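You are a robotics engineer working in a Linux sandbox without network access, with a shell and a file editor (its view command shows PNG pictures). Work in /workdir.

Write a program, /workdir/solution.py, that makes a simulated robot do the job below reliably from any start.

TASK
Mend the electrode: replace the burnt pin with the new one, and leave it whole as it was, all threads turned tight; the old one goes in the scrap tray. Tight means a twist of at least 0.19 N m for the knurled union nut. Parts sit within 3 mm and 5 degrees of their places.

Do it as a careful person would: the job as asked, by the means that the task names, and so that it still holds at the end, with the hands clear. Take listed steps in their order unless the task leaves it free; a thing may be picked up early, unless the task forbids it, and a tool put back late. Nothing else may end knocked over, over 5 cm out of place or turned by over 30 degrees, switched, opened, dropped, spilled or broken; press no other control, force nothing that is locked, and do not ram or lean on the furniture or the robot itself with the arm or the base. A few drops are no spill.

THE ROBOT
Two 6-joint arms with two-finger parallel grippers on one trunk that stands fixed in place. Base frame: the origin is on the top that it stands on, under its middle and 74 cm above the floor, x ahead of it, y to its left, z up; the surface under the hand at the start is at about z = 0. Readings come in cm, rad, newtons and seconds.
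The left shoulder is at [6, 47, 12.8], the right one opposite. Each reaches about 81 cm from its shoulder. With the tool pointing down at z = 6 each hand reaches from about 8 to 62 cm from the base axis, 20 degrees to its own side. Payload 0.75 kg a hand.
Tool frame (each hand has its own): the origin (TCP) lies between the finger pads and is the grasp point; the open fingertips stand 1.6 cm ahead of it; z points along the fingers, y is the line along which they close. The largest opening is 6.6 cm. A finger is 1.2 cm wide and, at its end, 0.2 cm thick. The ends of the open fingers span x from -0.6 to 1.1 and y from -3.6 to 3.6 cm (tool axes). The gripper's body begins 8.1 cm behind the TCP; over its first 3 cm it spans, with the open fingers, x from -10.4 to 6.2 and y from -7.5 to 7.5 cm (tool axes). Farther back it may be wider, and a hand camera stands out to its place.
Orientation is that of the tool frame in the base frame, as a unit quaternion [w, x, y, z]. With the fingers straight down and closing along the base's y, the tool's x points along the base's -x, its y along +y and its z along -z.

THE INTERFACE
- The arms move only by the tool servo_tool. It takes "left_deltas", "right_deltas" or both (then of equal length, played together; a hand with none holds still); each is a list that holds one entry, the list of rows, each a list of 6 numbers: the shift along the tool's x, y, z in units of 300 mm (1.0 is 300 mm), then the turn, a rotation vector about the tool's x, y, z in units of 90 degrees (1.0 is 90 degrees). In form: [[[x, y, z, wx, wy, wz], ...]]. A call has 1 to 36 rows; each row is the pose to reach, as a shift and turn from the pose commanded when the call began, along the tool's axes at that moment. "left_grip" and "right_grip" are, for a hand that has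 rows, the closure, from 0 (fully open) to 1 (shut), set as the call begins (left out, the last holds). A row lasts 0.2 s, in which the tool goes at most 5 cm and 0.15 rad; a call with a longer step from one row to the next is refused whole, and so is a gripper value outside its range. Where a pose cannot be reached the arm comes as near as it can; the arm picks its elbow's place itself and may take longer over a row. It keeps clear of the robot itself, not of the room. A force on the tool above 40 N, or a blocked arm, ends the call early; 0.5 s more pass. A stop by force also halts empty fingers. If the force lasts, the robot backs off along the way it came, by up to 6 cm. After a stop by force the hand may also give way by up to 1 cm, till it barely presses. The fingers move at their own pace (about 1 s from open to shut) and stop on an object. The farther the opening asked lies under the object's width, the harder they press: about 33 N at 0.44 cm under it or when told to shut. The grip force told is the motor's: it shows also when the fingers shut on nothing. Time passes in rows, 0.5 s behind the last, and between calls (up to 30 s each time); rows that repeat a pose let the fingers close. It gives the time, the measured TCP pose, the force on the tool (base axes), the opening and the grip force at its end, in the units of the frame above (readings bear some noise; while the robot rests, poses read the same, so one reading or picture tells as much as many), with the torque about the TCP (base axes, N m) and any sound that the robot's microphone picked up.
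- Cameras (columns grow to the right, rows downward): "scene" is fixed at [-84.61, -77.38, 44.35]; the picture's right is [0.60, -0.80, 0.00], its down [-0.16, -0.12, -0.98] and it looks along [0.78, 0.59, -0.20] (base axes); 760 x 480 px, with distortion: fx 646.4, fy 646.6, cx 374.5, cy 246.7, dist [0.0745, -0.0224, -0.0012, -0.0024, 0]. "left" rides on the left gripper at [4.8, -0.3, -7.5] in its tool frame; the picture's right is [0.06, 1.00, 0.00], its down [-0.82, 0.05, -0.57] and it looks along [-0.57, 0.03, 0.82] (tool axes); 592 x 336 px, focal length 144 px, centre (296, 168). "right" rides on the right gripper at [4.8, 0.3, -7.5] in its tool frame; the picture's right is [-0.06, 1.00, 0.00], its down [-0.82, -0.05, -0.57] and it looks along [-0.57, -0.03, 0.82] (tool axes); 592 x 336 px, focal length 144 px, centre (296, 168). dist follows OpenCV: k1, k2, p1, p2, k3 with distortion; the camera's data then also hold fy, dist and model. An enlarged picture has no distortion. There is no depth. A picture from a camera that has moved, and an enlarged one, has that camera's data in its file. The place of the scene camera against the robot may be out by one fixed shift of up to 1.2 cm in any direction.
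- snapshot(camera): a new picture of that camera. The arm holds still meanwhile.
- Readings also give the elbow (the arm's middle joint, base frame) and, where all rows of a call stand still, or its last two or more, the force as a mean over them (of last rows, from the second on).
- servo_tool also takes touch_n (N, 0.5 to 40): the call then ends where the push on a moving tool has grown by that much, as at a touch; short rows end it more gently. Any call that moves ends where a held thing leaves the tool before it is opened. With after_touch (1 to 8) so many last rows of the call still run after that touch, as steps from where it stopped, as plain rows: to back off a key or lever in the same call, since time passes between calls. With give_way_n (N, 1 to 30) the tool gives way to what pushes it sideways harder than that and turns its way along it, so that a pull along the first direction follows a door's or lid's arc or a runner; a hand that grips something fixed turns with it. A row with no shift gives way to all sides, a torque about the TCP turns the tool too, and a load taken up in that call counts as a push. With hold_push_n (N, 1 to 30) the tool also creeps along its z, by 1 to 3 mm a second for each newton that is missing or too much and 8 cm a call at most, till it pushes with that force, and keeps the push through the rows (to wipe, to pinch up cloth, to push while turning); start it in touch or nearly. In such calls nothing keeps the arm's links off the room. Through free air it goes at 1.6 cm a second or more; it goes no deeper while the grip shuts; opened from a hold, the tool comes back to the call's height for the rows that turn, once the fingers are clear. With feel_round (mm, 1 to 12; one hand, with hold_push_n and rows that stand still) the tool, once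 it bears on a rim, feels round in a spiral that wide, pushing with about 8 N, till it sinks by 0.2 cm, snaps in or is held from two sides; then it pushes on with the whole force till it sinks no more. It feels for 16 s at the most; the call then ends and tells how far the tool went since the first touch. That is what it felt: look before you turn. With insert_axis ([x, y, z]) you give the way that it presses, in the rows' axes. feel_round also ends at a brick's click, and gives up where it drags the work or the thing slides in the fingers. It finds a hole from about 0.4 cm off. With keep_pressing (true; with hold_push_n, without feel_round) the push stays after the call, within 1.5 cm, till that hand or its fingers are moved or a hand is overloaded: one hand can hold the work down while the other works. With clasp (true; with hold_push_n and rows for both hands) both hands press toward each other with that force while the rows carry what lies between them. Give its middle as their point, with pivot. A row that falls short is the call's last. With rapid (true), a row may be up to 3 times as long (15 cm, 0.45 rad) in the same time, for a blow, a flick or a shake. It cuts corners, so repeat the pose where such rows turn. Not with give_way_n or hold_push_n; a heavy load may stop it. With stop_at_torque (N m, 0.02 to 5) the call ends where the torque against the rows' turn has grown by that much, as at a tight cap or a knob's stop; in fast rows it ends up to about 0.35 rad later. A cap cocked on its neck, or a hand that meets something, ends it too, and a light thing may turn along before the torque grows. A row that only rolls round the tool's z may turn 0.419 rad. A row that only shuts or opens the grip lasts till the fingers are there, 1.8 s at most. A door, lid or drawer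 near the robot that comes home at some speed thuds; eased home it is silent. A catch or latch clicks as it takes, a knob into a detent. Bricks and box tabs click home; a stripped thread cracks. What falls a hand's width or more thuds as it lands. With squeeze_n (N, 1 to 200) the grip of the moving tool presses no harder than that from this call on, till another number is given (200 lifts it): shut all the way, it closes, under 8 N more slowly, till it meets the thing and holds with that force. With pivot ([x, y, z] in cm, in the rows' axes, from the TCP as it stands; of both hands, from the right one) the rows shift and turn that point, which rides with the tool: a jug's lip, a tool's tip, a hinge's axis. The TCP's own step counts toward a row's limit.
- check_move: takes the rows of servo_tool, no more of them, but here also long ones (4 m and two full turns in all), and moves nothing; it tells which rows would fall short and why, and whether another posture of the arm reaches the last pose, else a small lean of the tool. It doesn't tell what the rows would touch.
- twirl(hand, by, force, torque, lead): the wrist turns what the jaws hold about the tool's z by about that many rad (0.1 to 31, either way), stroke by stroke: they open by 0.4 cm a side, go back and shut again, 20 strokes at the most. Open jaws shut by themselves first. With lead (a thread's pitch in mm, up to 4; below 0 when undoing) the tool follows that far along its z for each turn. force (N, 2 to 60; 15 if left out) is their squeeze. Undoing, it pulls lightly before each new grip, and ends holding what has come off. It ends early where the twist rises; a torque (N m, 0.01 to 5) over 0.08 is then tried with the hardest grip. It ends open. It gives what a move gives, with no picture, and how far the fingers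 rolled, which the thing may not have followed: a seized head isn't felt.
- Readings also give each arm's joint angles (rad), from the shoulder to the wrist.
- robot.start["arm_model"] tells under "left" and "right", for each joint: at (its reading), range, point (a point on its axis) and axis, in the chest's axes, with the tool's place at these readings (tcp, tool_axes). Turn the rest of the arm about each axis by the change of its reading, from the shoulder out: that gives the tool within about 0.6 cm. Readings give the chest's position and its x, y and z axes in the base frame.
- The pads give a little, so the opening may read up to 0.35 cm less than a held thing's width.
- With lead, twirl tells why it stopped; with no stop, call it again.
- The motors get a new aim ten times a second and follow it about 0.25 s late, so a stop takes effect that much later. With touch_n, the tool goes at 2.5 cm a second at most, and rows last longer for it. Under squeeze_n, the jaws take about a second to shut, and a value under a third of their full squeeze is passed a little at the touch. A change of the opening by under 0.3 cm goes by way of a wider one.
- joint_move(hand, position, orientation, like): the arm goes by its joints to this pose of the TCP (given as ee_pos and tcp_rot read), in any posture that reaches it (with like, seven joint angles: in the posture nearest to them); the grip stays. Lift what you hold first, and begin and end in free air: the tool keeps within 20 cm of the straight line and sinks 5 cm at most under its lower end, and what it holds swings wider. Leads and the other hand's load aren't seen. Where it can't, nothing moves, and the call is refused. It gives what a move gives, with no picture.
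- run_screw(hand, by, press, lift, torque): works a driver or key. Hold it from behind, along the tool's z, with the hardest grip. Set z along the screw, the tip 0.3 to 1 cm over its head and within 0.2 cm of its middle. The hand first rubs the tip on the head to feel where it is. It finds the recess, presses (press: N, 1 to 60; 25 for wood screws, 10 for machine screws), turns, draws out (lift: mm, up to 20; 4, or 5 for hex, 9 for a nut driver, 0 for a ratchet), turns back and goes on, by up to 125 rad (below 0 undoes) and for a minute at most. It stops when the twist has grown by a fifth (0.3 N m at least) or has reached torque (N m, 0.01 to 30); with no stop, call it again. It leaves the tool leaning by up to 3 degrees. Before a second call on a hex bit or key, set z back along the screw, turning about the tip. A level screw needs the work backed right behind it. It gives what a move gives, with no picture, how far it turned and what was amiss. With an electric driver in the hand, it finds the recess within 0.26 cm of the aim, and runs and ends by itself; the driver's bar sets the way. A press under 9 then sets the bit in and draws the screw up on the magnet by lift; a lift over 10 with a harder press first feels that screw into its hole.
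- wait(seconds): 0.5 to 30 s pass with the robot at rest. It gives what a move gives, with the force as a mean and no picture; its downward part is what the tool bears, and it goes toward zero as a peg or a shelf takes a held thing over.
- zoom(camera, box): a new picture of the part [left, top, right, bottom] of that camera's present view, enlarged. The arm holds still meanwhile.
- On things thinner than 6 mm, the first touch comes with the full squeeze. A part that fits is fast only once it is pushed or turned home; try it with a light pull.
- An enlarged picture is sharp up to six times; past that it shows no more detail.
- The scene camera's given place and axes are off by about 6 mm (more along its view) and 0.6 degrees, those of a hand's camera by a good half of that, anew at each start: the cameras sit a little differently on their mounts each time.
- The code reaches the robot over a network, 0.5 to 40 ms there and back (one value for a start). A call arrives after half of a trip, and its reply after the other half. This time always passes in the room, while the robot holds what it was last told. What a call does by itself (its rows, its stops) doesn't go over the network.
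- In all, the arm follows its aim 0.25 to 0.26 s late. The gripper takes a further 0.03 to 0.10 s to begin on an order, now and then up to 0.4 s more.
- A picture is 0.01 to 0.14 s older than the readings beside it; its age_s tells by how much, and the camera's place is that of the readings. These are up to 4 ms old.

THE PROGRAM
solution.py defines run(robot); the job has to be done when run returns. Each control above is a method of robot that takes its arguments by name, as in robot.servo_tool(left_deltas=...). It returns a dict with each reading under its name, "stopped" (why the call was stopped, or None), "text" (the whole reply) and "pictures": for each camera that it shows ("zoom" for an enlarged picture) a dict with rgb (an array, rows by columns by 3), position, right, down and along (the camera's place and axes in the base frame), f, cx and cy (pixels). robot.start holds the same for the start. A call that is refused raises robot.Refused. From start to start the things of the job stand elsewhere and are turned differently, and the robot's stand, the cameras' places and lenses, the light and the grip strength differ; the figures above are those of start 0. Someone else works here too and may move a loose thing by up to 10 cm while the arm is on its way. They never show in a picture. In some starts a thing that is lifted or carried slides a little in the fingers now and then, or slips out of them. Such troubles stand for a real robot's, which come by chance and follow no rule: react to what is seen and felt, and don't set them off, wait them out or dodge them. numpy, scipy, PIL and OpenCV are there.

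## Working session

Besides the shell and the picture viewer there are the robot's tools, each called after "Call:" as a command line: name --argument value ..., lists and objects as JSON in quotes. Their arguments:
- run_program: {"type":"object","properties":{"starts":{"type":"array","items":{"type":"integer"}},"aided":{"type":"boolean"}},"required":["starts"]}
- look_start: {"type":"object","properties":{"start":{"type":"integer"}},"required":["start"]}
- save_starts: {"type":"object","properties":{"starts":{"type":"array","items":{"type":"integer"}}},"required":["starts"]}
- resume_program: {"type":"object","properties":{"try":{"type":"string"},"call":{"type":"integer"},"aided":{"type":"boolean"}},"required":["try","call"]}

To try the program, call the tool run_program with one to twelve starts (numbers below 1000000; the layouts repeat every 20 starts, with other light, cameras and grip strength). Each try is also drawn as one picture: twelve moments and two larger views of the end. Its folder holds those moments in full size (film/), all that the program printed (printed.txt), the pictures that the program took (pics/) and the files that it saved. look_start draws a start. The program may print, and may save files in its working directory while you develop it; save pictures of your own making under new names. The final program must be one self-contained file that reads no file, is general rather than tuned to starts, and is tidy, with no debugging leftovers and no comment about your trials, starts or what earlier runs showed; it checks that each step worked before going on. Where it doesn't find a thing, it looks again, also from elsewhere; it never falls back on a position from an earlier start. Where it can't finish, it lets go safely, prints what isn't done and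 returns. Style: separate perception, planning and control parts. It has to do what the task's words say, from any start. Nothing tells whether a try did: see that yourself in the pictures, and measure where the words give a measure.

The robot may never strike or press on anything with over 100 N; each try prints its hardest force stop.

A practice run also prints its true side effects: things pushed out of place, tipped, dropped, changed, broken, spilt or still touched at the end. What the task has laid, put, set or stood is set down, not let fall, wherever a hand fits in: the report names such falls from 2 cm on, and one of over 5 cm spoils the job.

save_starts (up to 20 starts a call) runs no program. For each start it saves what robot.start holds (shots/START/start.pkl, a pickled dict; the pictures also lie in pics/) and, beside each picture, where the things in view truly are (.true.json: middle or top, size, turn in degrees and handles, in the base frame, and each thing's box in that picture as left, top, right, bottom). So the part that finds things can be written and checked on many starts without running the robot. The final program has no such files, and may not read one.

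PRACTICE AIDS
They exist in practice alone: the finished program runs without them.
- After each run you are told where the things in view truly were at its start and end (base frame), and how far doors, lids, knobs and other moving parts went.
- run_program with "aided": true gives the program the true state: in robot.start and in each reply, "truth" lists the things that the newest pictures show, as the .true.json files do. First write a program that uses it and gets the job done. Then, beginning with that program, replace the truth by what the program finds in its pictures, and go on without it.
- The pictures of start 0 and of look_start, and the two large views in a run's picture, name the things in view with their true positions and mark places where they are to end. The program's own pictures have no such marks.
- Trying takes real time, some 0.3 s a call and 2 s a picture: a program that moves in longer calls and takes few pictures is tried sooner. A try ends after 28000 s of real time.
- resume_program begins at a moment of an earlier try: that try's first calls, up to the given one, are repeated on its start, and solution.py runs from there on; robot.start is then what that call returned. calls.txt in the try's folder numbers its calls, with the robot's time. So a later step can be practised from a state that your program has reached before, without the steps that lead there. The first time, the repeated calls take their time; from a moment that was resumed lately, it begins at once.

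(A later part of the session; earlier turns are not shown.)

```bash
cd /workdir; cat src/70_eye.py; sed -n 1,250p src/80_job.py
```

```text
# --------------------------------------------------------------------------------------------------
# Perception: looking through the hand's camera
# --------------------------------------------------------------------------------------------------

class Eye:
    """Takes pictures from where the arm stands, and keeps the calibration and the map up to date."""

    def __init__(self, arm):
        self.arm, self.link, self.calibration = arm, arm.link, arm.calibration
        self.lens = self.link.readings["pictures"][arm.side]
        self.table = None
        self.map = TableMap()

    def picture(self, target=None, width=None, with_load=False):
        """A wide picture, or an enlarged one that shows so many centimetres round a point."""
        arm, lens = self.arm, self.lens
        if target is None:
            data = self.link.call("snapshot", camera=arm.side)["pictures"][arm.side]
        else:
            x, y, depth = apply(inv(arm.pose() @ self.calibration.mount()), target)
            size, scale = np.array(lens["rgb"].shape[1::-1]), lens["f"] / max(depth, 1.0)
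            part = size * np.clip(width * scale / size[1], 1 / 6, 1)
            corner = np.clip(np.array([x, y]) * scale + (lens["cx"], lens["cy"]) - part / 2, 0, size - part)
            box = np.round(np.r_[corner, corner + part]).astype(int).tolist()
            data = self.link.call("zoom", camera=arm.side, box=box)["pictures"]["zoom"]
        picture = Picture(data)
        self.calibration.mounts.append(inv(arm.reported()) @ picture.reported)
        picture.camera = self.calibration.camera(arm.joints(), picture.reported)
        for hull in finger_hulls(arm.opening()):
            picture.mask(apply(inv(self.calibration.mount()), hull))
        if self.table is None and target is None:
            self.table = table_tones(picture)
        picture.table = self.table
        if arm.part and not with_load:
            mask_load(picture, arm.part, inv(self.calibration.mount()) @ arm.held)
        keep(arm, data, picture)
        return picture

    def overview(self):
        picture = self.picture()
        self.map.add(picture, self.calibration.trunk())
        return picture

    def map_round(self, part, P):
        """Maps what lies round a part, without the part itself."""
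        picture = self.picture()
        self.map.add(picture, self.calibration.trunk(), near(part.silhouette(picture, P), 2))

    def sight_fingers(self):
        """Refines the camera's seat by the open fingertips."""
        picture = self.picture(apply(self.arm.pose(), (0, 0, 1.2)), 6.4)
        picture.masked[:] = 0
        fit = fitted_fingers(picture, inv(self.calibration.mount()), self.arm.opening())
        if fit:
            fit.information[3:], fit.information[:, 3:] = 0, 0
            self.calibration.add_sight(fit)

    def sight_welder(self, model, search=False):
        """Refines the calibration by the welder's edges. A search allows for its place to be only guessed."""
        picture = self.picture((0, 0, 3), 22 if search else 16)
        T = expected = inv(picture.camera) @ self.calibration.welder()
        if search:
            variants = [twist((0, 0, z, 0, 0, turn)) for z in (-1, 0, 1) for turn in np.linspace(-0.35, 0.35, 15)]
            T = slide_outline(picture, T, model, 60, variants)
        else:
            T = slide_outline(picture, T, model, 20)
        tilts = np.linspace(-0.15, 0.15, 5) if search else (-0.05, 0, 0.05)
        fit = max((fit_outline(picture, T @ twist((0, 0, 0, a, b, 0)), model, [2.0] * 3 + [0.1] * 3)
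                   for a in tilts for b in tilts), key=lambda fit: fit.count)
        debug("welder", fit.share, fit.count, untwist(inv(expected) @ fit.T) * [1, 1, 1, 57.3, 57.3, 57.3])
        if fit.share > 0.7 and fit.count > 80:
            self.calibration.add_sight(fit, self.arm.joints(), picture.reported)
        return fit.share > 0.7 and fit.count > 80

    def sight_part(self, part, near, within):
        """The part as it rests on the table within some distance of a place, or None."""
        picture = self.picture(np.r_[near[:2], part.height / 2], 2 * within + 7)
        found = [resting_pose(picture, part, blob) for blob in part_candidates(picture, part)
                 if norm((blob.place - near)[:2]) < within + 1]
        best = max(found, key=lambda sighting: sighting.merit, default=None)
        debug("sight", part.name, best and (best.pose[:3, 3], best.tilt, round(best.merit, 2)))
        return best if best and best.merit > 0.55 else None

    def follow_part(self, part, P):
        return followed_pose(self.picture(part.middle(P), 9), part, P)

    def sight_held(self):
        """Follows the held part's slide in the fingers."""
        arm, part = self.arm, self.arm.part
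        picture = self.picture(apply(arm.pose() @ arm.held, UP * part.height * 0.6), 5.8, with_load=True)
        arm.held = shifted(arm.held, slide_in_fingers(picture, part, inv(self.calibration.mount()), arm.held))

    def sight_seated(self, part):
        """The height of a part's foot on the electrode, or None if it does not show there."""
        return height_on_axis(self.picture(UP * (part.seat + part.height), 8), part)


# --------------------------------------------------------------------------------------------------
# Control: the job
# --------------------------------------------------------------------------------------------------

PITCH = 0.15              # of the union nut's thread
THREAD_START = 7.35       # height of the nut's foot where its thread takes
THREAD_DEGREES = 1440     # from there to its seat
STROKE = (-145, 35)       # the hand's turns against the arm's heading between which it works the nut
SNUG = 0.2                # twist reading (N m) that stands out from the wrist's own friction
TIGHT, TIGHT_AT_SLIP = 0.45, 0.33  # twist readings: the 0.19 N m asked for, that friction, and a margin
FEELING_HEIGHT = 10.0     # of the tool; the fingertips then shut just above the head's flange

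# The stages in which a part is lifted off the electrode.
WAYS_OUT = {NUT: (1.2, 2.6, 5.0), HEAD: (0.8, 1.6, 2.5, 3.4, 5.0), NEW_PIN: (1.0, 2.4, 4.0), BURNT_PIN: (1.0, 2.4, 4.0)}

# Heights of a part's foot on its way into the electrode: through free air, in touch with it, and at rest.
WAYS_IN = {NEW_PIN: ((10.2, 9.4, 8.7, 8.0), (6.9,), NEW_PIN.seat),
           HEAD: ((13.7, 12.9, 12.2, 11.5), (10.5, 9.3, 8.0), HEAD.seat),
           NUT: ((11.6, 10.8, 10.0, 9.3, 8.6), (7.6,), THREAD_START + 0.1)}


class Job:
    def __init__(self, robot):
        self.link = Link(robot)
        self.arm, self.idle_arm = Arm(self.link, "right"), Arm(self.link, "left")
        self.eye = Eye(self.arm)
        self.on_electrode = {part: part.seat for part in (NUT, HEAD, BURNT_PIN)}  # with the heights of their feet
        self.plan = Planner(self.arm.calibration, self.eye.map, self.on_electrode)
        self.places, self.tray, self.failed_grasps = {}, None, []

    # Getting about

    def go(self, goal):
        for T in self.plan.route(self.arm.pose(), goal):
            self.arm.travel(T)

    def heading(self):
        return self.plan.azimuth(AXIS)

    def lookouts(self):
        """Poses from which the camera sees the table, one part after the other."""
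        heading = self.heading()
        for along, across, turn in ((-6, 0, 0), (-16, 0, 0), (-8, 3, 70), (-8, 0, -70), (6, 0, 0), (-24, -8, -60),
                                    (-14, 0, 150), (10, -6, -50)):
            yield self.plan.hover(along * direction(heading) + across * direction(heading + 90), 24, turn)

    # Finding the welder

    def park_idle_arm(self):
        shoulder = self.idle_arm.kinematics.shoulder
        self.idle_arm.travel(hand_down((shoulder[0] + 20, shoulder[1] - 4, SAFE_HEIGHT + 1), -10))

    def find_welder(self):
        calibration = self.arm.calibration
        for x, y, heading in ((17, -10, 0), (26, -12, 0), (14, -22, 60), (14, -4, -30)):
            calibration.start_from(AXIS, 0)
            self.arm.travel(self.plan.within_reach(hand_down((x, y, SAFE_HEIGHT), heading)))
            if not calibration.sights:
                self.eye.sight_fingers()
            for place, _ in welder_candidates(self.eye.picture())[:2]:
                calibration.start_from(AXIS, 0)
                self.arm.travel(self.plan.hover(place, SAFE_HEIGHT, back=4))
                for closer, turn in welder_candidates(self.eye.picture())[:2]:
                    calibration.start_from(closer, turn)
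                    if self.eye.sight_welder(assembled_outline, search=True):
                        return
        raise Trouble("the welder was not found")

    def calibrate(self):
        """Looks at the welder from several sides, and at the table round it."""
        sights = 0
        for height, turn, back in ((23, 0, 2), (21, -75, -1), (15, -60, 0), (17, 50, 0), (15, 0, -1), (14, -15, 0)):
            self.arm.travel(self.plan.hover(AXIS, height, turn, back))
            sights += self.eye.sight_welder(assembled_outline)
            if all(sight[0] is not None for sight in self.arm.calibration.sights):
                self.eye.sight_fingers()
            if height > 16:
                found = tray_place(self.eye.overview())
                self.tray = found[0] if found else self.tray
        if sights < 3:
            raise Trouble("the welder does not look as it should")

    # Taking parts off the electrode

    def draw_out(self):
        """Lifts the held part straight up, a little at a time, so that nothing jams."""
        start, part = self.arm.pose(), self.arm.part
        for rise in WAYS_OUT[part]:
            goal = shifted(start, rise * UP)
            for _ in range(3):
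                miss = self.arm.glide(goal)
                if miss[2] < -0.9:
                    self.arm.glide(start)
                    self.arm.open()
                    raise Trouble(f"the {part.name} does not come free")
                self.arm.learn_sag(goal, 0.5)
                if norm(miss[:2]) < 0.08 + 0.04 * rise:
                    break
        del self.on_electrode[part]

    def grasp_seated(self, part, level):
        """Grasps a part on the electrode. Fingers that shut too far show that it is not there."""
        if self.arm.grasp(part, pose(UP * level), *part.widths):
            return
        if self.arm.width > part.width:
            raise Lost(f"the fingers did not get the {part.name}", part, AXIS)
        del self.on_electrode[part]
        raise Trouble(f"the {part.name} is not on the electrode")

    def straddle_electrode(self, height, opening):
        T = tool_over(UP * height, self.heading())
        self.go(shifted(T, 4.5 * UP))
        self.arm.open(opening)
        self.arm.settle(shifted(T, 2 * UP), 0.2)
        self.arm.settle(T)

    def take_off(self, part):
        """Lifts a loose part off the electrode."""
        level = self.on_electrode[part]
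        self.straddle_electrode(level + part.grip, part.width + 2.6)
        self.grasp_seated(part, level)
        self.draw_out()

    def feel_for(self, part):
        """Shuts the fingers over the electrode. A part that hangs there askew is lifted off and set down."""
        self.straddle_electrode(FEELING_HEIGHT, FULL_OPENING)
        if self.arm.grasp(part, pose(UP * (FEELING_HEIGHT - part.grip)), part.widths[0], FULL_OPENING):
            self.on_electrode[part] = part.seat
            self.draw_out()
            self.set_down()

    def nut_grip(self, level, turn):
        return tool_over(UP * (level + NUT.grip), self.heading() + turn)

    def grasp_nut(self, level, turn):
        self.arm.settle(self.nut_grip(level, turn), 0.15)
        self.grasp_seated(NUT, level)

    def turn_nut(self, levels, turns):
        """Glides round the electrode's axis, from the first level and turn to the second."""
        count = int(np.ceil(abs(turns[1] - turns[0]) / 6))
        self.arm.glide_through([self.nut_grip(level, turn) for level, turn in
                                np.linspace(*zip(levels, turns), count + 1)[1:]])

    def unscrew_nut(self):
        """Undoes the nut half a turn at a time, pulling lightly, until it follows the pull."""
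        level, (first, last) = self.on_electrode[NUT], STROKE
        self.go(shifted(self.nut_grip(level, first), 6 * UP))
        self.arm.open()
        self.arm.settle(shifted(self.nut_grip(level, first), 2.5 * UP), 0.25)
        for _ in range(16):
            self.grasp_nut(level, first)
            start = self.arm.pose()[2, 3] - NUT.grip
            self.turn_nut((start, start + 0.5), STROKE)
            if self.arm.pose()[2, 3] - NUT.grip > start + 0.3:
                self.draw_out()
                return
            self.arm.glide(self.nut_grip(start + PITCH / 2, last))
            self.arm.open()
            self.arm.roll(first - last)
            level = self.on_electrode[NUT] = min(level + PITCH / 2, THREAD_START)
        raise Trouble("the union nut does not come off")

    # Setting parts down on the table

    def find_room(self, part, held):
        """A placing for a part that is, or will be, held in that way. Looks round the table if need be."""
        for lookout in self.lookouts():
            placing = self.plan.placing(part, held)
            if placing:
                return placing
            self.go(lookout)
            self.eye.overview()
        raise Trouble("there is no room on the table")

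    def approach_room(self):
        """Carries the held part to a placing that still looks free from close by."""
        for _ in range(4):
            placing = self.find_room(self.arm.part, self.arm.held)
            self.go(self.plan.close_view(placing.place, back=4))
            self.eye.overview()
            if self.plan.drawback(self.arm.part, self.arm.held, placing) < np.inf:
                return placing
        raise Trouble("no place on the table stays free")

    def lower_onto(self, T):
        """Glides down to a pose, and on till the hand bears on something. Returns the pose of that touch."""
        for depth in (0.35, 0.8, 1.3, 1.8, 2.3):
            if self.arm.glide(shifted(T, -depth * UP))[2] > 0.2:
                return pose(np.r_[T[:2, 3], self.arm.pose()[2, 3]], T[:3, :3])
        raise Trouble("the hand did not feel the table")

    def set_down(self):
        """Sets the held part on the table, as nearly upright as the hand can turn it."""
        part = self.arm.part
        placing = self.approach_room()
        self.eye.sight_held()
        T = tool_setting(part, self.arm.held, placing.place, placing.heading, placing.lean)
        self.go(shifted(T, 3 * UP))
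        if bare_share(self.eye.picture(), placing.place, 2.6, unseen=1.0) < 0.85:
            raise Trouble("the place on the table is no longer free")
        self.arm.settle(shifted(T, 1.2 * UP), 0.25)
        T = self.lower_onto(T)
        self.arm.glide(T)
        self.arm.open()
        self.places[part] = placing.place
        self.arm.glide(shifted(T, (max(part.height, 2 * part.radius) - tip_height(T) + 1.2) * UP), 0.5)

    # Finding and fetching loose parts

    def search(self, part):
        """Looks for a part on the table: first where it was, then from place after place."""
        known = [self.plan.close_view(self.places[part], back=1)] if part in self.places else []
        for lookout in known + list(self.lookouts()):
            self.go(lookout)
            candidates = [blob for blob in part_candidates(self.eye.overview(), part)
                          if self.plan.approachable(blob.place) and not on_welder(blob.place)]
            for blob in sorted(candidates, key=lambda blob: -blob.area)[:3]:
                self.go(self.plan.close_view(blob.place, back=1))
                sighting = self.eye.sight_part(part, blob.place, 2.5)
                if sighting:
                    self.places[part] = part.middle(sighting.pose)
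                    return sighting
        raise Missing(f"the {part.name} was not found", part, self.places.get(part, AXIS))

    def pick_up(self, part, P, grasp):
        """Takes a resting part, looking again at each stage of the way down."""
        T, top = grasp.T, P[2, 3] + part.depth(-P[:3, 2])
        high, low = top + 1.2 - tip_height(T), max(0, 1.3 - tip_height(T))
        self.go(self.plan.within_reach(shifted(T, (high + 2) * UP)))
        self.arm.open(grasp.opening)
        for rise, tolerance, blocked in ((high, 0.25, 2.2), (low, 0.12, 1.1)):
            self.arm.settle(shifted(T, rise * UP), tolerance, blocked)
            now = self.eye.follow_part(part, P)
            if now is None:
                raise Trouble(f"the {part.name} is no longer where it was")
            shift = (part.middle(now) - part.middle(P)) * (1, 1, 0)
            T, P = shifted(T, shift), shifted(P, shift)
        if norm((T - self.arm.pose())[:2, 3]) > 0.2:
            self.arm.settle(shifted(T, low * UP))
        if not grasp.upright and low > 0.6:
            touch = self.lower_onto(shifted(T, -tip_height(T) * UP))
            debug("touch", tip_height(touch))
            T, P = shifted(T, tip_height(touch) * UP), shifted(P, tip_height(touch) * UP)
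        if low > 0:
            self.arm.glide(T)
        if not self.arm.grasp(part, P, *part.widths if grasp.upright else (0.6, FULL_OPENING)):
            self.arm.glide(shifted(T, high * UP), 0.5)
```

```bash
cd /workdir; sed -n 250,480p src/80_job.py; cat src/90_run.py; cat dev/release.py
```

```text
            self.arm.glide(shifted(T, high * UP), 0.5)
            raise Trouble(f"the fingers did not get the {part.name}")
        self.arm.glide(shifted(T, 1.5 * UP), 0.5)

    def take_from_table(self, part):
        """Finds a part and picks it up. Tells whether the hand holds it upright."""
        sighting = self.search(part)
        self.eye.map_round(part, sighting.pose)
        grasp = self.plan.grasp(part, sighting, self.failed_grasps)
        self.failed_grasps.append(grasp.T)
        if not grasp.upright and part is not BURNT_PIN:
            self.find_room(part, inv(grasp.T) @ sighting.pose)
        self.pick_up(part, sighting.pose, grasp)
        self.failed_grasps.pop()
        return grasp.upright

    def fetch(self, part):
        """Takes a part from the table, upright. One that has fallen over is stood up first, a turn at a time."""
        for _ in range(6):
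            if self.take_from_table(part):
                return
            self.set_down()
        raise Trouble(f"the {part.name} could not be stood up")

    # The scrap tray

    def find_tray(self):
        """Goes to where the camera sees all of the scrap tray, and notes its middle."""
        heading = self.heading()
        places = [along * direction(heading) + across * direction(heading + 90)
                  for along, across in ((12, 0), (8, 14), (8, -14), (-14, 0))]
        for place in places if self.tray is None else [self.tray] + places:
            for _ in range(3):
                self.go(self.plan.view(place, 33))
                found = tray_place(self.eye.overview())
                debug("tray", place, found)
                if not found:
                    break
                place, whole = found
                if whole:
                    self.tray = place
                    return
        raise Trouble("the scrap tray was not found")

    def lay_in_tray(self):
        T = self.plan.tray_pose(self.arm.held, self.tray)
        self.go(self.plan.within_reach(shifted(T, (CARRY_HEIGHT - 1 - T[2, 3]) * UP)))
        self.eye.sight_held()
        T = self.plan.tray_pose(self.arm.held, self.tray)
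        self.arm.travel(shifted(T, 4 * UP))
        self.arm.settle(shifted(T, 1.4 * UP), 0.3)
        if colour_share(self.eye.picture(), "red", circle(4.0, 0.4, ANY, 60, self.tray)[:, :3]) < 0.9:
            self.arm.travel(shifted(T, 4 * UP))
            raise Trouble("the scrap tray is no longer where it was")
        self.arm.glide(shifted(T, -0.1 * UP))
        self.arm.open(self.arm.width + 2)
        self.places[BURNT_PIN] = self.tray
        self.arm.travel(shifted(T, 5 * UP))

    # Putting parts on the electrode

    def over_axis(self, height):
        return tool_holding(self.arm.held, UP * height, self.heading())

    def sink_to(self, height, enough):
        """Lowers the held part's foot toward a height, feeling round if it is held up. Tells whether it sank enough."""
        for radius in (0.0, 0.2, 0.35, 0.5):
            if radius:
                self.arm.feel_round(self.over_axis(max(self.arm.foot()[2] - 0.4, height)), radius)
            self.arm.glide(self.over_axis(height), 0.15)
            debug("  foot", self.arm.foot(), "for", height)
            if self.arm.foot()[2] < enough:
                return True
        return False

    def insert(self):
        """Puts the held part on the electrode's axis, as far down as it goes without turning."""
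        part = self.arm.part
        free, guided, rest = WAYS_IN[part]
        self.go(self.over_axis(free[0] + 0.5))
        self.eye.sight_held()
        self.arm.settle(self.over_axis(free[0]), 0.15)
        tell(self.link, self.arm)
        for height in free[1:]:  # the hand trails differently on its way down than at rest
            self.arm.glide(self.over_axis(height), 0.15)
            debug("  free", self.arm.foot(), "for", height)
            self.arm.learn_sag(self.over_axis(height), 0.6)
        sunk = all(self.sink_to(height, height + 0.3 + 0.2 * (part is not NUT)) for height in guided)
        sunk = sunk and self.sink_to(rest - 0.4, rest + 0.3)
        if not sunk and (part is NUT or self.arm.foot()[2] > rest + 1.2):
            self.arm.glide(self.over_axis(free[0] + 0.5))
            raise Trouble(f"the {part.name} does not go into its place")
        self.on_electrode[part] = rest

    def let_go(self):
        """Eases the press, opens the fingers and lifts them clear."""
        T, part = self.arm.pose(), self.arm.part
        self.arm.glide(T)
        self.arm.open(part.width + 2.6)
        self.arm.glide(shifted(T, 4.5 * UP), 0.5)

    def look_at_electrode(self, part):
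        """The height of a part's foot on the electrode, or None if it does not show there."""
        self.arm.open()
        self.go(self.plan.hover(AXIS, 15, back=2.5))
        self.eye.sight_welder(welder_outline)
        return self.eye.sight_seated(part)

    def check_seat(self, part):
        """Looks whether a part sits as low on the electrode as it should."""
        height = self.look_at_electrode(part)
        if height is None:
            raise Trouble(f"the {part.name} does not show on the electrode")
        if height > part.seat + (0.6 if part is NEW_PIN else 0.28):
            self.on_electrode[part] = height
            raise Trouble(f"the {part.name} sits {height - part.seat:.1f} cm too high")

    def screw_on_nut(self):
        """Runs the held nut down its thread and tightens it."""
        last, first = STROKE
        turn, turned, twists, slips = 0.0, 0.0, [0.0], 0
        while turned < THREAD_DEGREES + 1000:
            level = self.on_electrode[NUT] = max(THREAD_START - PITCH * turned / 360, NUT.seat)
            if not self.arm.part:
                self.arm.roll(first - turn)
                turn = first
                self.grasp_nut(level, turn)
            step = min(1.5 if max(twists[-12:]) > SNUG else 45 if turned < THREAD_DEGREES - 200 else 10, turn - last)
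            aim = level - (0.25 if turned < 720 else 0.05)
            self.turn_nut((aim, aim), (turn, turn - step))
            turn, turned, twist = turn - step, turned + step, self.arm.twist(3 if self.arm.twist() > SNUG else 1)
            twists.append(twist)
            slipped = norm(apply(self.arm.pose(), PAD_MIDDLE)[:2]) > 0.45 and twist > SNUG
            debug("screw", turned, "twist", twist, "lag", (self.arm.joints() - self.arm.aim)[5] * 1e3, apply(self.arm.pose(), PAD_MIDDLE), self.arm.opening())
            slips += slipped
            done = twist > TIGHT or (slips > 1 and twist > TIGHT_AT_SLIP)
            if done or slipped or turn <= last:
                self.arm.glide(self.arm.pose())
                self.arm.open()
            if done:
                self.arm.glide(shifted(self.arm.pose(), 5 * UP), 0.5)
                if turned < THREAD_DEGREES - 400:
                    raise Trouble("the union nut binds before it is down")
                print(f"The union nut is tight: the wrist read {twist:.2f} N m.")
                return
        self.arm.open()
        raise Trouble("the union nut does not take its thread")

    # The steps

    def clear_electrode_of(self, part):
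        """Takes a part into the hand if it sits on the electrode."""
        if part in self.on_electrode:
            self.unscrew_nut() if part is NUT else self.take_off(part)

    def put_aside(self, part):
        self.clear_electrode_of(part)
        self.empty_hand()
        self.search(part)

    def tray_is_filled(self):
        self.find_tray()
        contents = tray_contents(self.eye.picture(self.tray, 20))
        debug("contents", contents)
        return contents > 1.5

    def scrap_burnt_pin(self):
        if self.tray_is_filled() and BURNT_PIN in self.places and not self.arm.part:
            return
        self.clear_electrode_of(BURNT_PIN)
        if not self.arm.part:
            self.take_from_table(BURNT_PIN)
        self.lay_in_tray()
        if not self.tray_is_filled():
            raise Trouble("the burnt pin does not show in the scrap tray")

    def fit(self, part):
        """Puts a part on the electrode. If a try has failed, the next begins from the table again."""
        self.clear_electrode_of(part)
        self.empty_hand()
        self.fetch(part)
        self.insert()
        self.screw_on_nut() if part is NUT else self.let_go()
        self.check_seat(part)

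    def look_after(self, loss):
        """Finds out whether a part that has been lost sits on the electrode."""
        height = self.look_at_electrode(loss.part)
        self.on_electrode.pop(loss.part, None)
        self.places[loss.part] = loss.place
        if height is not None:
            self.on_electrode[loss.part] = height
        elif isinstance(loss, Missing):
            self.feel_for(loss.part)

    def attempt(self, step, *arguments):
        """Does a step, beginning it anew from what is then found if something goes wrong. Tells whether it worked."""
        loss = None
        for _ in range(10):
            try:
                if self.arm.part in self.on_electrode:
                    self.arm.open()
                if loss and not self.arm.part:
                    self.look_after(loss)
                loss = None
                step(*arguments)
                return True
            except Trouble as trouble:
                print(f"Trouble: {trouble}.")
                debug("TROUBLE", trouble, self.link.readings['time'])
                if isinstance(trouble, Lost):
                    loss = trouble
                elif isinstance(trouble, Stopped):
                    self.plan.stops.append(trouble.place)
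        return False

    def empty_hand(self):
        if self.arm.part:
            self.set_down()

    def let_down(self):
        """Lowers what the hand holds straight down till it rests on something, and lets go of it."""
        T = self.arm.pose()
        while self.arm.part and tip_height(T) > -1 and self.arm.glide(T, 0.5)[2] < 0.8:
            T = shifted(T, -UP)
        self.arm.open()

    def withdraw(self):
        self.go(self.plan.within_reach(pose(np.r_[self.arm.pose()[:2, 3], SAFE_HEIGHT], self.arm.pose()[:3, :3])))


def run(robot):
    job = Job(robot)
    steps = [("parking the idle arm", job.park_idle_arm), ("finding the welder", job.find_welder),
             ("measuring the welder's place", job.calibrate), ("taking off the union nut", job.put_aside, NUT),
             ("taking off the head", job.put_aside, HEAD), ("scrapping the burnt pin", job.scrap_burnt_pin),
             ("fitting the new pin", job.fit, NEW_PIN), ("fitting the head", job.fit, HEAD),
             ("tightening the union nut", job.fit, NUT)]
    while steps and job.attempt(*steps[0][1:]):
        checkpoint(job.link, job, steps[0][0])
        steps.pop(0)
    if not job.attempt(job.empty_hand):
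        job.attempt(job.let_down)
    if not job.attempt(job.withdraw):
        steps.append(("taking the hand clear",))
    print("Not done: " + ", ".join(name for name, *_ in steps) + "." if steps else "The electrode is mended.")
"""Builds the final solution.py from src/, without the development hooks."""
import ast, glob, sys
text = ''.join(open(f).read() for f in sorted(glob.glob('/workdir/src/*.py')))
lines = text.split('\n')
drop = set()
for node in ast.walk(ast.parse(text)):
    if isinstance(node, ast.Expr) and isinstance(node.value, ast.Call) and getattr(node.value.func, 'id', '') in ('debug', 'keep', 'state', 'tell', 'checkpoint'):
        drop |= set(range(node.lineno - 1, node.end_lineno))
out = '\n'.join(l for k, l in enumerate(lines) if k not in drop).rstrip('\n') + '\n'
compile(out, 'solution.py', 'exec')
open(sys.argv[1] if len(sys.argv) > 1 else '/workdir/solution.py', 'w').write(out)
print(len(out.split('\n')), 'lines; long:', [k + 1 for k, l in enumerate(out.split('\n')) if len(l) > 120])
```

```bash
cd /workdir; python3 dev/release.py; cp solution.py dev/release_v2.py; grep -n "debug\|keep(\|tell(\|checkpoint" solution.py; cat dev/res.py; cat dev/log.sh
```

```text
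1919 lines; long: []
import sys,glob,re
for d in sorted(glob.glob('/workdir/runs/%s_*'%sys.argv[1]), key=lambda s:int(s.split('start')[1])):
    print(d.split('/')[-1], '|', open(d+'/printed.txt').read().replace('Trouble: ','').replace('\n',' ')[-400:])
#!/bin/bash
# log.sh run [from-pattern] [n]
sed -n "/${2:-CHECKPOINT}/,\$p" /workdir/runs/$1/out.txt | grep -E '^(sight|grasp|placing|TROUBLE|RESULT|CHECK|touch|shut|follow|   \[|held|seated|contents|tray)' | sed 's/np.float64//g; s/array//g; s/np.int64//g; s/electrode //; s/union //' | cut -c1-170 | head -${3:-60}
```

Call:
run_program --starts '[300,301,302,303,304,305,306,307,308,309]'

```text
start 300: the program ran to its end; ended at 800 s after 368 calls; force stops 0; side effects: none; picture: runs/052_start300/film.png
truly, at the start (base frame, cm): new pin middle [18.1, -18.8, 2.9], turned -78.0 degrees; electrode head middle [8.0, -10.0, 8.4], turned -90.0 degrees; knurled union nut middle [8.0, -10.0, 7.7], turned -90.0 degrees; burnt pin middle [8.0, -10.0, 8.4], turned -90.0 degrees; pin stand middle [7.5, -26.5, 1.0], turned -90.0 degrees
truly, at the end (base frame, cm): new pin middle [8.0, -10.0, 8.4], turned -172.0 degrees; electrode head middle [8.0, -10.0, 8.4], turned -58.0 degrees; knurled union nut middle [8.0, -10.0, 7.7], turned 41.0 degrees; burnt pin middle [8.2, 10.4, 1.1], turned 11.0 degrees; scrap tray top [8.5, 12.5, 0.4], turned -87.0 degrees; pin stand middle [7.5, -26.5, 1.0], turned -90.0 degrees; leaflet middle [33.1, -1.4, 13.3], turned -91.0 degrees; scrap tray middle [8.5, 12.5, 1.5], turned -87.0 degrees
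The union nut is tight: the wrist read 0.54 N m.
The electrode is mended.

start 301: the program ran to its end; ended at 825 s after 383 calls; force stops 0; side effects: none; picture: runs/052_start301/film.png
truly, at the start (base frame, cm): new pin middle [22.1, -18.8, 2.9], turned 74.0 degrees; electrode head middle [13.0, -5.0, 8.4], turned -90.0 degrees; knurled union nut middle [13.0, -5.0, 7.7], turned -90.0 degrees; burnt pin middle [13.0, -5.0, 8.4], turned -90.0 degrees; scrap tray top [13.5, 17.5, 0.4], turned -87.0 degrees; leaflet middle [45.1, 1.0, 13.3], turned -92.0 degrees; scrap tray middle [13.5, 17.5, 1.5], turned -87.0 degrees; pin stand middle [12.5, -21.5, 1.0], turned -90.0 degrees
truly, at the end (base frame, cm): new pin middle [13.0, -5.0, 8.4], turned 93.0 degrees; electrode head middle [13.0, -5.0, 8.4], turned -28.0 degrees; knurled union nut middle [13.0, -5.0, 7.7], turned 96.0 degrees; burnt pin middle [13.1, 16.0, 1.1], turned 12.0 degrees; scrap tray top [13.5, 17.5, 0.4], turned -87.0 degrees; pin stand middle [12.5, -21.5, 1.0], turned -90.0 degrees; scrap tray middle [13.5, 17.5, 1.5], turned -87.0 degrees; leaflet middle [45.1, 1.0, 13.3], turned -92.0 degrees
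Trouble: the union nut is no longer where it was.
The union nut is tight: the wrist read 0.45 N m.
The electrode is mended.

start 302: the program ran to its end; ended at 766 s after 350 calls; force stops 0; side effects: none; picture: runs/052_start302/film.png
truly, at the start (base frame, cm): new pin middle [22.8, -8.3, 2.9], turned 165.0 degrees; electrode head middle [13.0, -10.0, 8.4], turned -90.0 degrees; knurled union nut middle [13.0, -10.0, 7.7], turned -90.0 degrees; burnt pin middle [13.0, -10.0, 8.4], turned -90.0 degrees; leaflet middle [40.8, -8.4, 13.3], turned -91.0 degrees; pin stand middle [12.5, -26.5, 1.0], turned -90.0 degrees
truly, at the end (base frame, cm): new pin middle [13.0, -10.0, 8.4], turned 174.0 degrees; electrode head middle [13.0, -10.0, 8.4], turned -84.0 degrees; knurled union nut middle [13.0, -10.0, 7.7], turned -102.0 degrees; burnt pin middle [14.0, 10.9, 1.1], turned 18.0 degrees; scrap tray top [13.5, 12.5, 0.4], turned -87.0 degrees; pin stand middle [12.5, -26.5, 1.0], turned -90.0 degrees; leaflet middle [40.8, -8.4, 13.3], turned -91.0 degrees; scrap tray middle [13.5, 12.5, 1.5], turned -87.0 degrees
The union nut is tight: the wrist read 0.58 N m.
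The electrode is mended.

start 303: the program ran to its end; ended at 891 s after 425 calls; force stops 0; side effects: none; picture: runs/052_start303/film.png
truly, at the start (base frame, cm): new pin middle [8.2, -33.5, 2.9], turned -41.0 degrees; electrode head middle [8.0, -10.0, 8.4], turned -90.0 degrees; knurled union nut middle [8.0, -10.0, 7.7], turned -90.0 degrees; burnt pin middle [8.0, -10.0, 8.4], turned -90.0 degrees; pin stand middle [7.5, -26.5, 1.0], turned -90.0 degrees; leaflet middle [42.8, 0.2, 13.3], turned -91.0 degrees
truly, at the end (base frame, cm): new pin middle [8.0, -10.0, 8.4], turned -35.0 degrees; electrode head middle [8.0, -10.0, 8.4], turned -95.0 degrees; knurled union nut middle [8.0, -10.0, 7.7], turned 42.0 degrees; burnt pin middle [8.6, 10.1, 1.1], turned 28.0 degrees; scrap tray top [8.5, 12.5, 0.4], turned -87.0 degrees; pin stand middle [7.5, -26.5, 1.0], turned -90.0 degrees; scrap tray middle [8.5, 12.5, 1.5], turned -87.0 degrees; leaflet middle [42.8, 0.2, 13.3], turned -91.0 degrees
Trouble: the electrode head is no longer where it was.
The union nut is tight: the wrist read 0.55 N m.
The electrode is mended.

start 304: the program ran to its end; ended at 805 s after 387 calls; force stops 0; side effects: none; picture: runs/052_start304/film.png
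truly, at the start (base frame, cm): new pin middle [3.9, -26.7, 2.9], turned -141.0 degrees; electrode head middle [13.0, -10.0, 8.4], turned -90.0 degrees; knurled union nut middle [13.0, -10.0, 7.7], turned -90.0 degrees; burnt pin middle [13.0, -10.0, 8.4], turned -90.0 degrees; pin stand middle [12.5, -26.5, 1.0], turned -90.0 degrees; leaflet middle [44.4, -7.1, 13.3], turned -69.0 degrees
truly, at the end (base frame, cm): new pin middle [13.0, -10.0, 8.4], turned -157.0 degrees; electrode head middle [13.0, -10.0, 8.4], turned -33.0 degrees; knurled union nut middle [13.0, -10.0, 7.7], turned 67.0 degrees; burnt pin middle [13.4, 10.5, 1.1], turned 15.0 degrees; scrap tray top [13.5, 12.5, 0.4], turned -87.0 degrees; pin stand middle [12.5, -26.5, 1.0], turned -90.0 degrees; leaflet middle [44.4, -7.1, 13.3], turned -69.0 degrees; scrap tray middle [13.5, 12.5, 1.5], turned -87.0 degrees
Trouble: the union nut slipped out of the fingers.
The union nut is tight: the wrist read 0.61 N m.
The electrode is mended.

start 305: the program ran to its end; ended at 802 s after 379 calls; force stops 0; side effects: none; picture: runs/052_start305/film.png
truly, at the start (base frame, cm): new pin middle [1.6, -22.3, 2.9], turned -176.0 degrees; electrode head middle [8.0, -10.0, 8.4], turned -90.0 degrees; knurled union nut middle [8.0, -10.0, 7.7], turned -90.0 degrees; burnt pin middle [8.0, -10.0, 8.4], turned -90.0 degrees; scrap tray top [8.5, 12.5, 0.4], turned -87.0 degrees; leaflet middle [38.1, -13.9, 13.3], turned -107.0 degrees; pin stand middle [7.5, -26.5, 1.0], turned -90.0 degrees
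truly, at the end (base frame, cm): new pin middle [8.0, -10.0, 8.4], turned 171.0 degrees; electrode head middle [8.0, -10.0, 8.4], turned -21.0 degrees; knurled union nut middle [8.0, -10.0, 7.7], turned 80.0 degrees; burnt pin middle [8.0, 10.7, 1.1], turned 19.0 degrees; scrap tray top [8.5, 12.5, 0.4], turned -87.0 degrees; pin stand middle [7.5, -26.5, 1.0], turned -90.0 degrees; leaflet middle [38.1, -13.9, 13.3], turned -107.0 degrees; scrap tray middle [8.5, 12.5, 1.5], turned -87.0 degrees
Trouble: the union nut is no longer where it was.
The union nut is tight: the wrist read 0.53 N m.
The electrode is mended.

start 306: the program ran to its end; ended at 820 s after 384 calls; force stops 0; side effects: none; picture: runs/052_start306/film.png
truly, at the start (base frame, cm): new pin middle [21.6, -22.5, 2.9], turned -117.0 degrees; electrode head middle [13.0, -10.0, 8.4], turned -90.0 degrees; knurled union nut middle [13.0, -10.0, 7.7], turned -90.0 degrees; burnt pin middle [13.0, -10.0, 8.4], turned -90.0 degrees; scrap tray top [13.5, 12.5, 0.4], turned -87.0 degrees; leaflet middle [40.9, -10.7, 13.3], turned -84.0 degrees; pin stand middle [12.5, -26.5, 1.0], turned -90.0 degrees
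truly, at the end (base frame, cm): new pin middle [13.0, -10.0, 8.4], turned -94.0 degrees; electrode head middle [13.0, -10.0, 8.4], turned -19.0 degrees; knurled union nut middle [13.0, -10.0, 7.7], turned 57.0 degrees; burnt pin middle [13.4, 10.4, 1.1], turned 14.0 degrees; scrap tray top [13.5, 12.5, 0.4], turned -87.0 degrees; pin stand middle [12.5, -26.5, 1.0], turned -90.0 degrees; leaflet middle [40.9, -10.7, 13.3], turned -84.0 degrees; scrap tray middle [13.5, 12.5, 1.5], turned -87.0 degrees
The union nut is tight: the wrist read 0.65 N m.
The electrode is mended.

start 307: the program ran to its end; ended at 856 s after 399 calls; force stops 0; side effects: none; picture: runs/052_start307/film.png
truly, at the start (base frame, cm): new pin middle [17.3, -19.6, 2.9], turned 48.0 degrees; electrode head middle [13.0, 0.0, 8.4], turned -90.0 degrees; knurled union nut middle [13.0, 0.0, 7.7], turned -90.0 degrees; burnt pin middle [13.0, 0.0, 8.4], turned -90.0 degrees; scrap tray top [13.5, 22.5, 0.4], turned -87.0 degrees; leaflet middle [37.9, -1.8, 13.3], turned -71.0 degrees; scrap tray middle [13.5, 22.5, 1.5], turned -87.0 degrees; pin stand middle [12.5, -16.5, 1.0], turned -90.0 degrees
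truly, at the end (base frame, cm): new pin middle [13.0, 0.0, 8.4], turned 65.0 degrees; electrode head middle [13.0, 0.0, 8.4], turned -61.0 degrees; knurled union nut middle [13.0, 0.0, 7.7], turned 65.0 degrees; burnt pin middle [14.4, 20.3, 1.1], turned 164.0 degrees; scrap tray top [13.5, 22.5, 0.4], turned -87.0 degrees; leaflet middle [37.9, -1.8, 13.3], turned -71.0 degrees; pin stand middle [12.5, -16.5, 1.0], turned -90.0 degrees; scrap tray middle [13.5, 22.5, 1.5], turned -87.0 degrees
The union nut is tight: the wrist read 0.47 N m.
The electrode is mended.

start 308: the program ran to its end; ended at 787 s after 374 calls; force stops 0; side effects: none; picture: runs/052_start308/film.png
truly, at the start (base frame, cm): new pin middle [11.5, -4.1, 2.9], turned 36.0 degrees; electrode head middle [23.0, -10.0, 8.4], turned -90.0 degrees; knurled union nut middle [23.0, -10.0, 7.7], turned -90.0 degrees; burnt pin middle [23.0, -10.0, 8.4], turned -90.0 degrees; scrap tray top [23.5, 12.5, 0.4], turned -87.0 degrees; scrap tray middle [23.5, 12.5, 1.5], turned -87.0 degrees; leaflet middle [48.9, -14.6, 13.3], turned -105.0 degrees; pin stand middle [22.5, -26.5, 1.0], turned -90.0 degrees
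truly, at the end (base frame, cm): new pin middle [23.0, -10.0, 8.4], turned 18.0 degrees; electrode head middle [23.0, -10.0, 8.4], turned -59.0 degrees; knurled union nut middle [23.0, -10.0, 7.7], turned 48.0 degrees; burnt pin middle [22.9, 10.7, 1.1], turned -10.0 degrees; scrap tray top [23.5, 12.5, 0.4], turned -87.0 degrees; pin stand middle [22.5, -26.5, 1.0], turned -90.0 degrees; leaflet middle [48.9, -14.6, 13.3], turned -105.0 degrees; scrap tray middle [23.5, 12.5, 1.5], turned -87.0 degrees
The union nut is tight: the wrist read 0.55 N m.
The electrode is mended.

start 309: the program ran to its end; ended at 780 s after 369 calls; force stops 0; side effects: none; picture: runs/052_start309/film.png
truly, at the start (base frame, cm): new pin middle [7.5, -16.7, 2.9], turned -116.0 degrees; electrode head middle [23.0, -10.0, 8.4], turned -90.0 degrees; knurled union nut middle [23.0, -10.0, 7.7], turned -90.0 degrees; burnt pin middle [23.0, -10.0, 8.4], turned -90.0 degrees; scrap tray top [23.5, 12.5, 0.4], turned -87.0 degrees; pin stand middle [22.5, -26.5, 1.0], turned -90.0 degrees
truly, at the end (base frame, cm): new pin middle [23.0, -10.0, 8.4], turned -137.0 degrees; electrode head middle [23.0, -10.0, 8.4], turned -60.0 degrees; knurled union nut middle [23.0, -10.0, 7.7], turned 48.0 degrees; burnt pin middle [21.8, 10.9, 1.1], turned -17.0 degrees; scrap tray top [23.5, 12.5, 0.4], turned -87.0 degrees; pin stand middle [22.5, -26.5, 1.0], turned -90.0 degrees; scrap tray middle [23.5, 12.5, 1.5], turned -87.0 degrees; leaflet middle [56.0, -1.8, 13.3], turned -91.0 degrees
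The union nut is tight: the wrist read 0.70 N m.
The electrode is mended.
```

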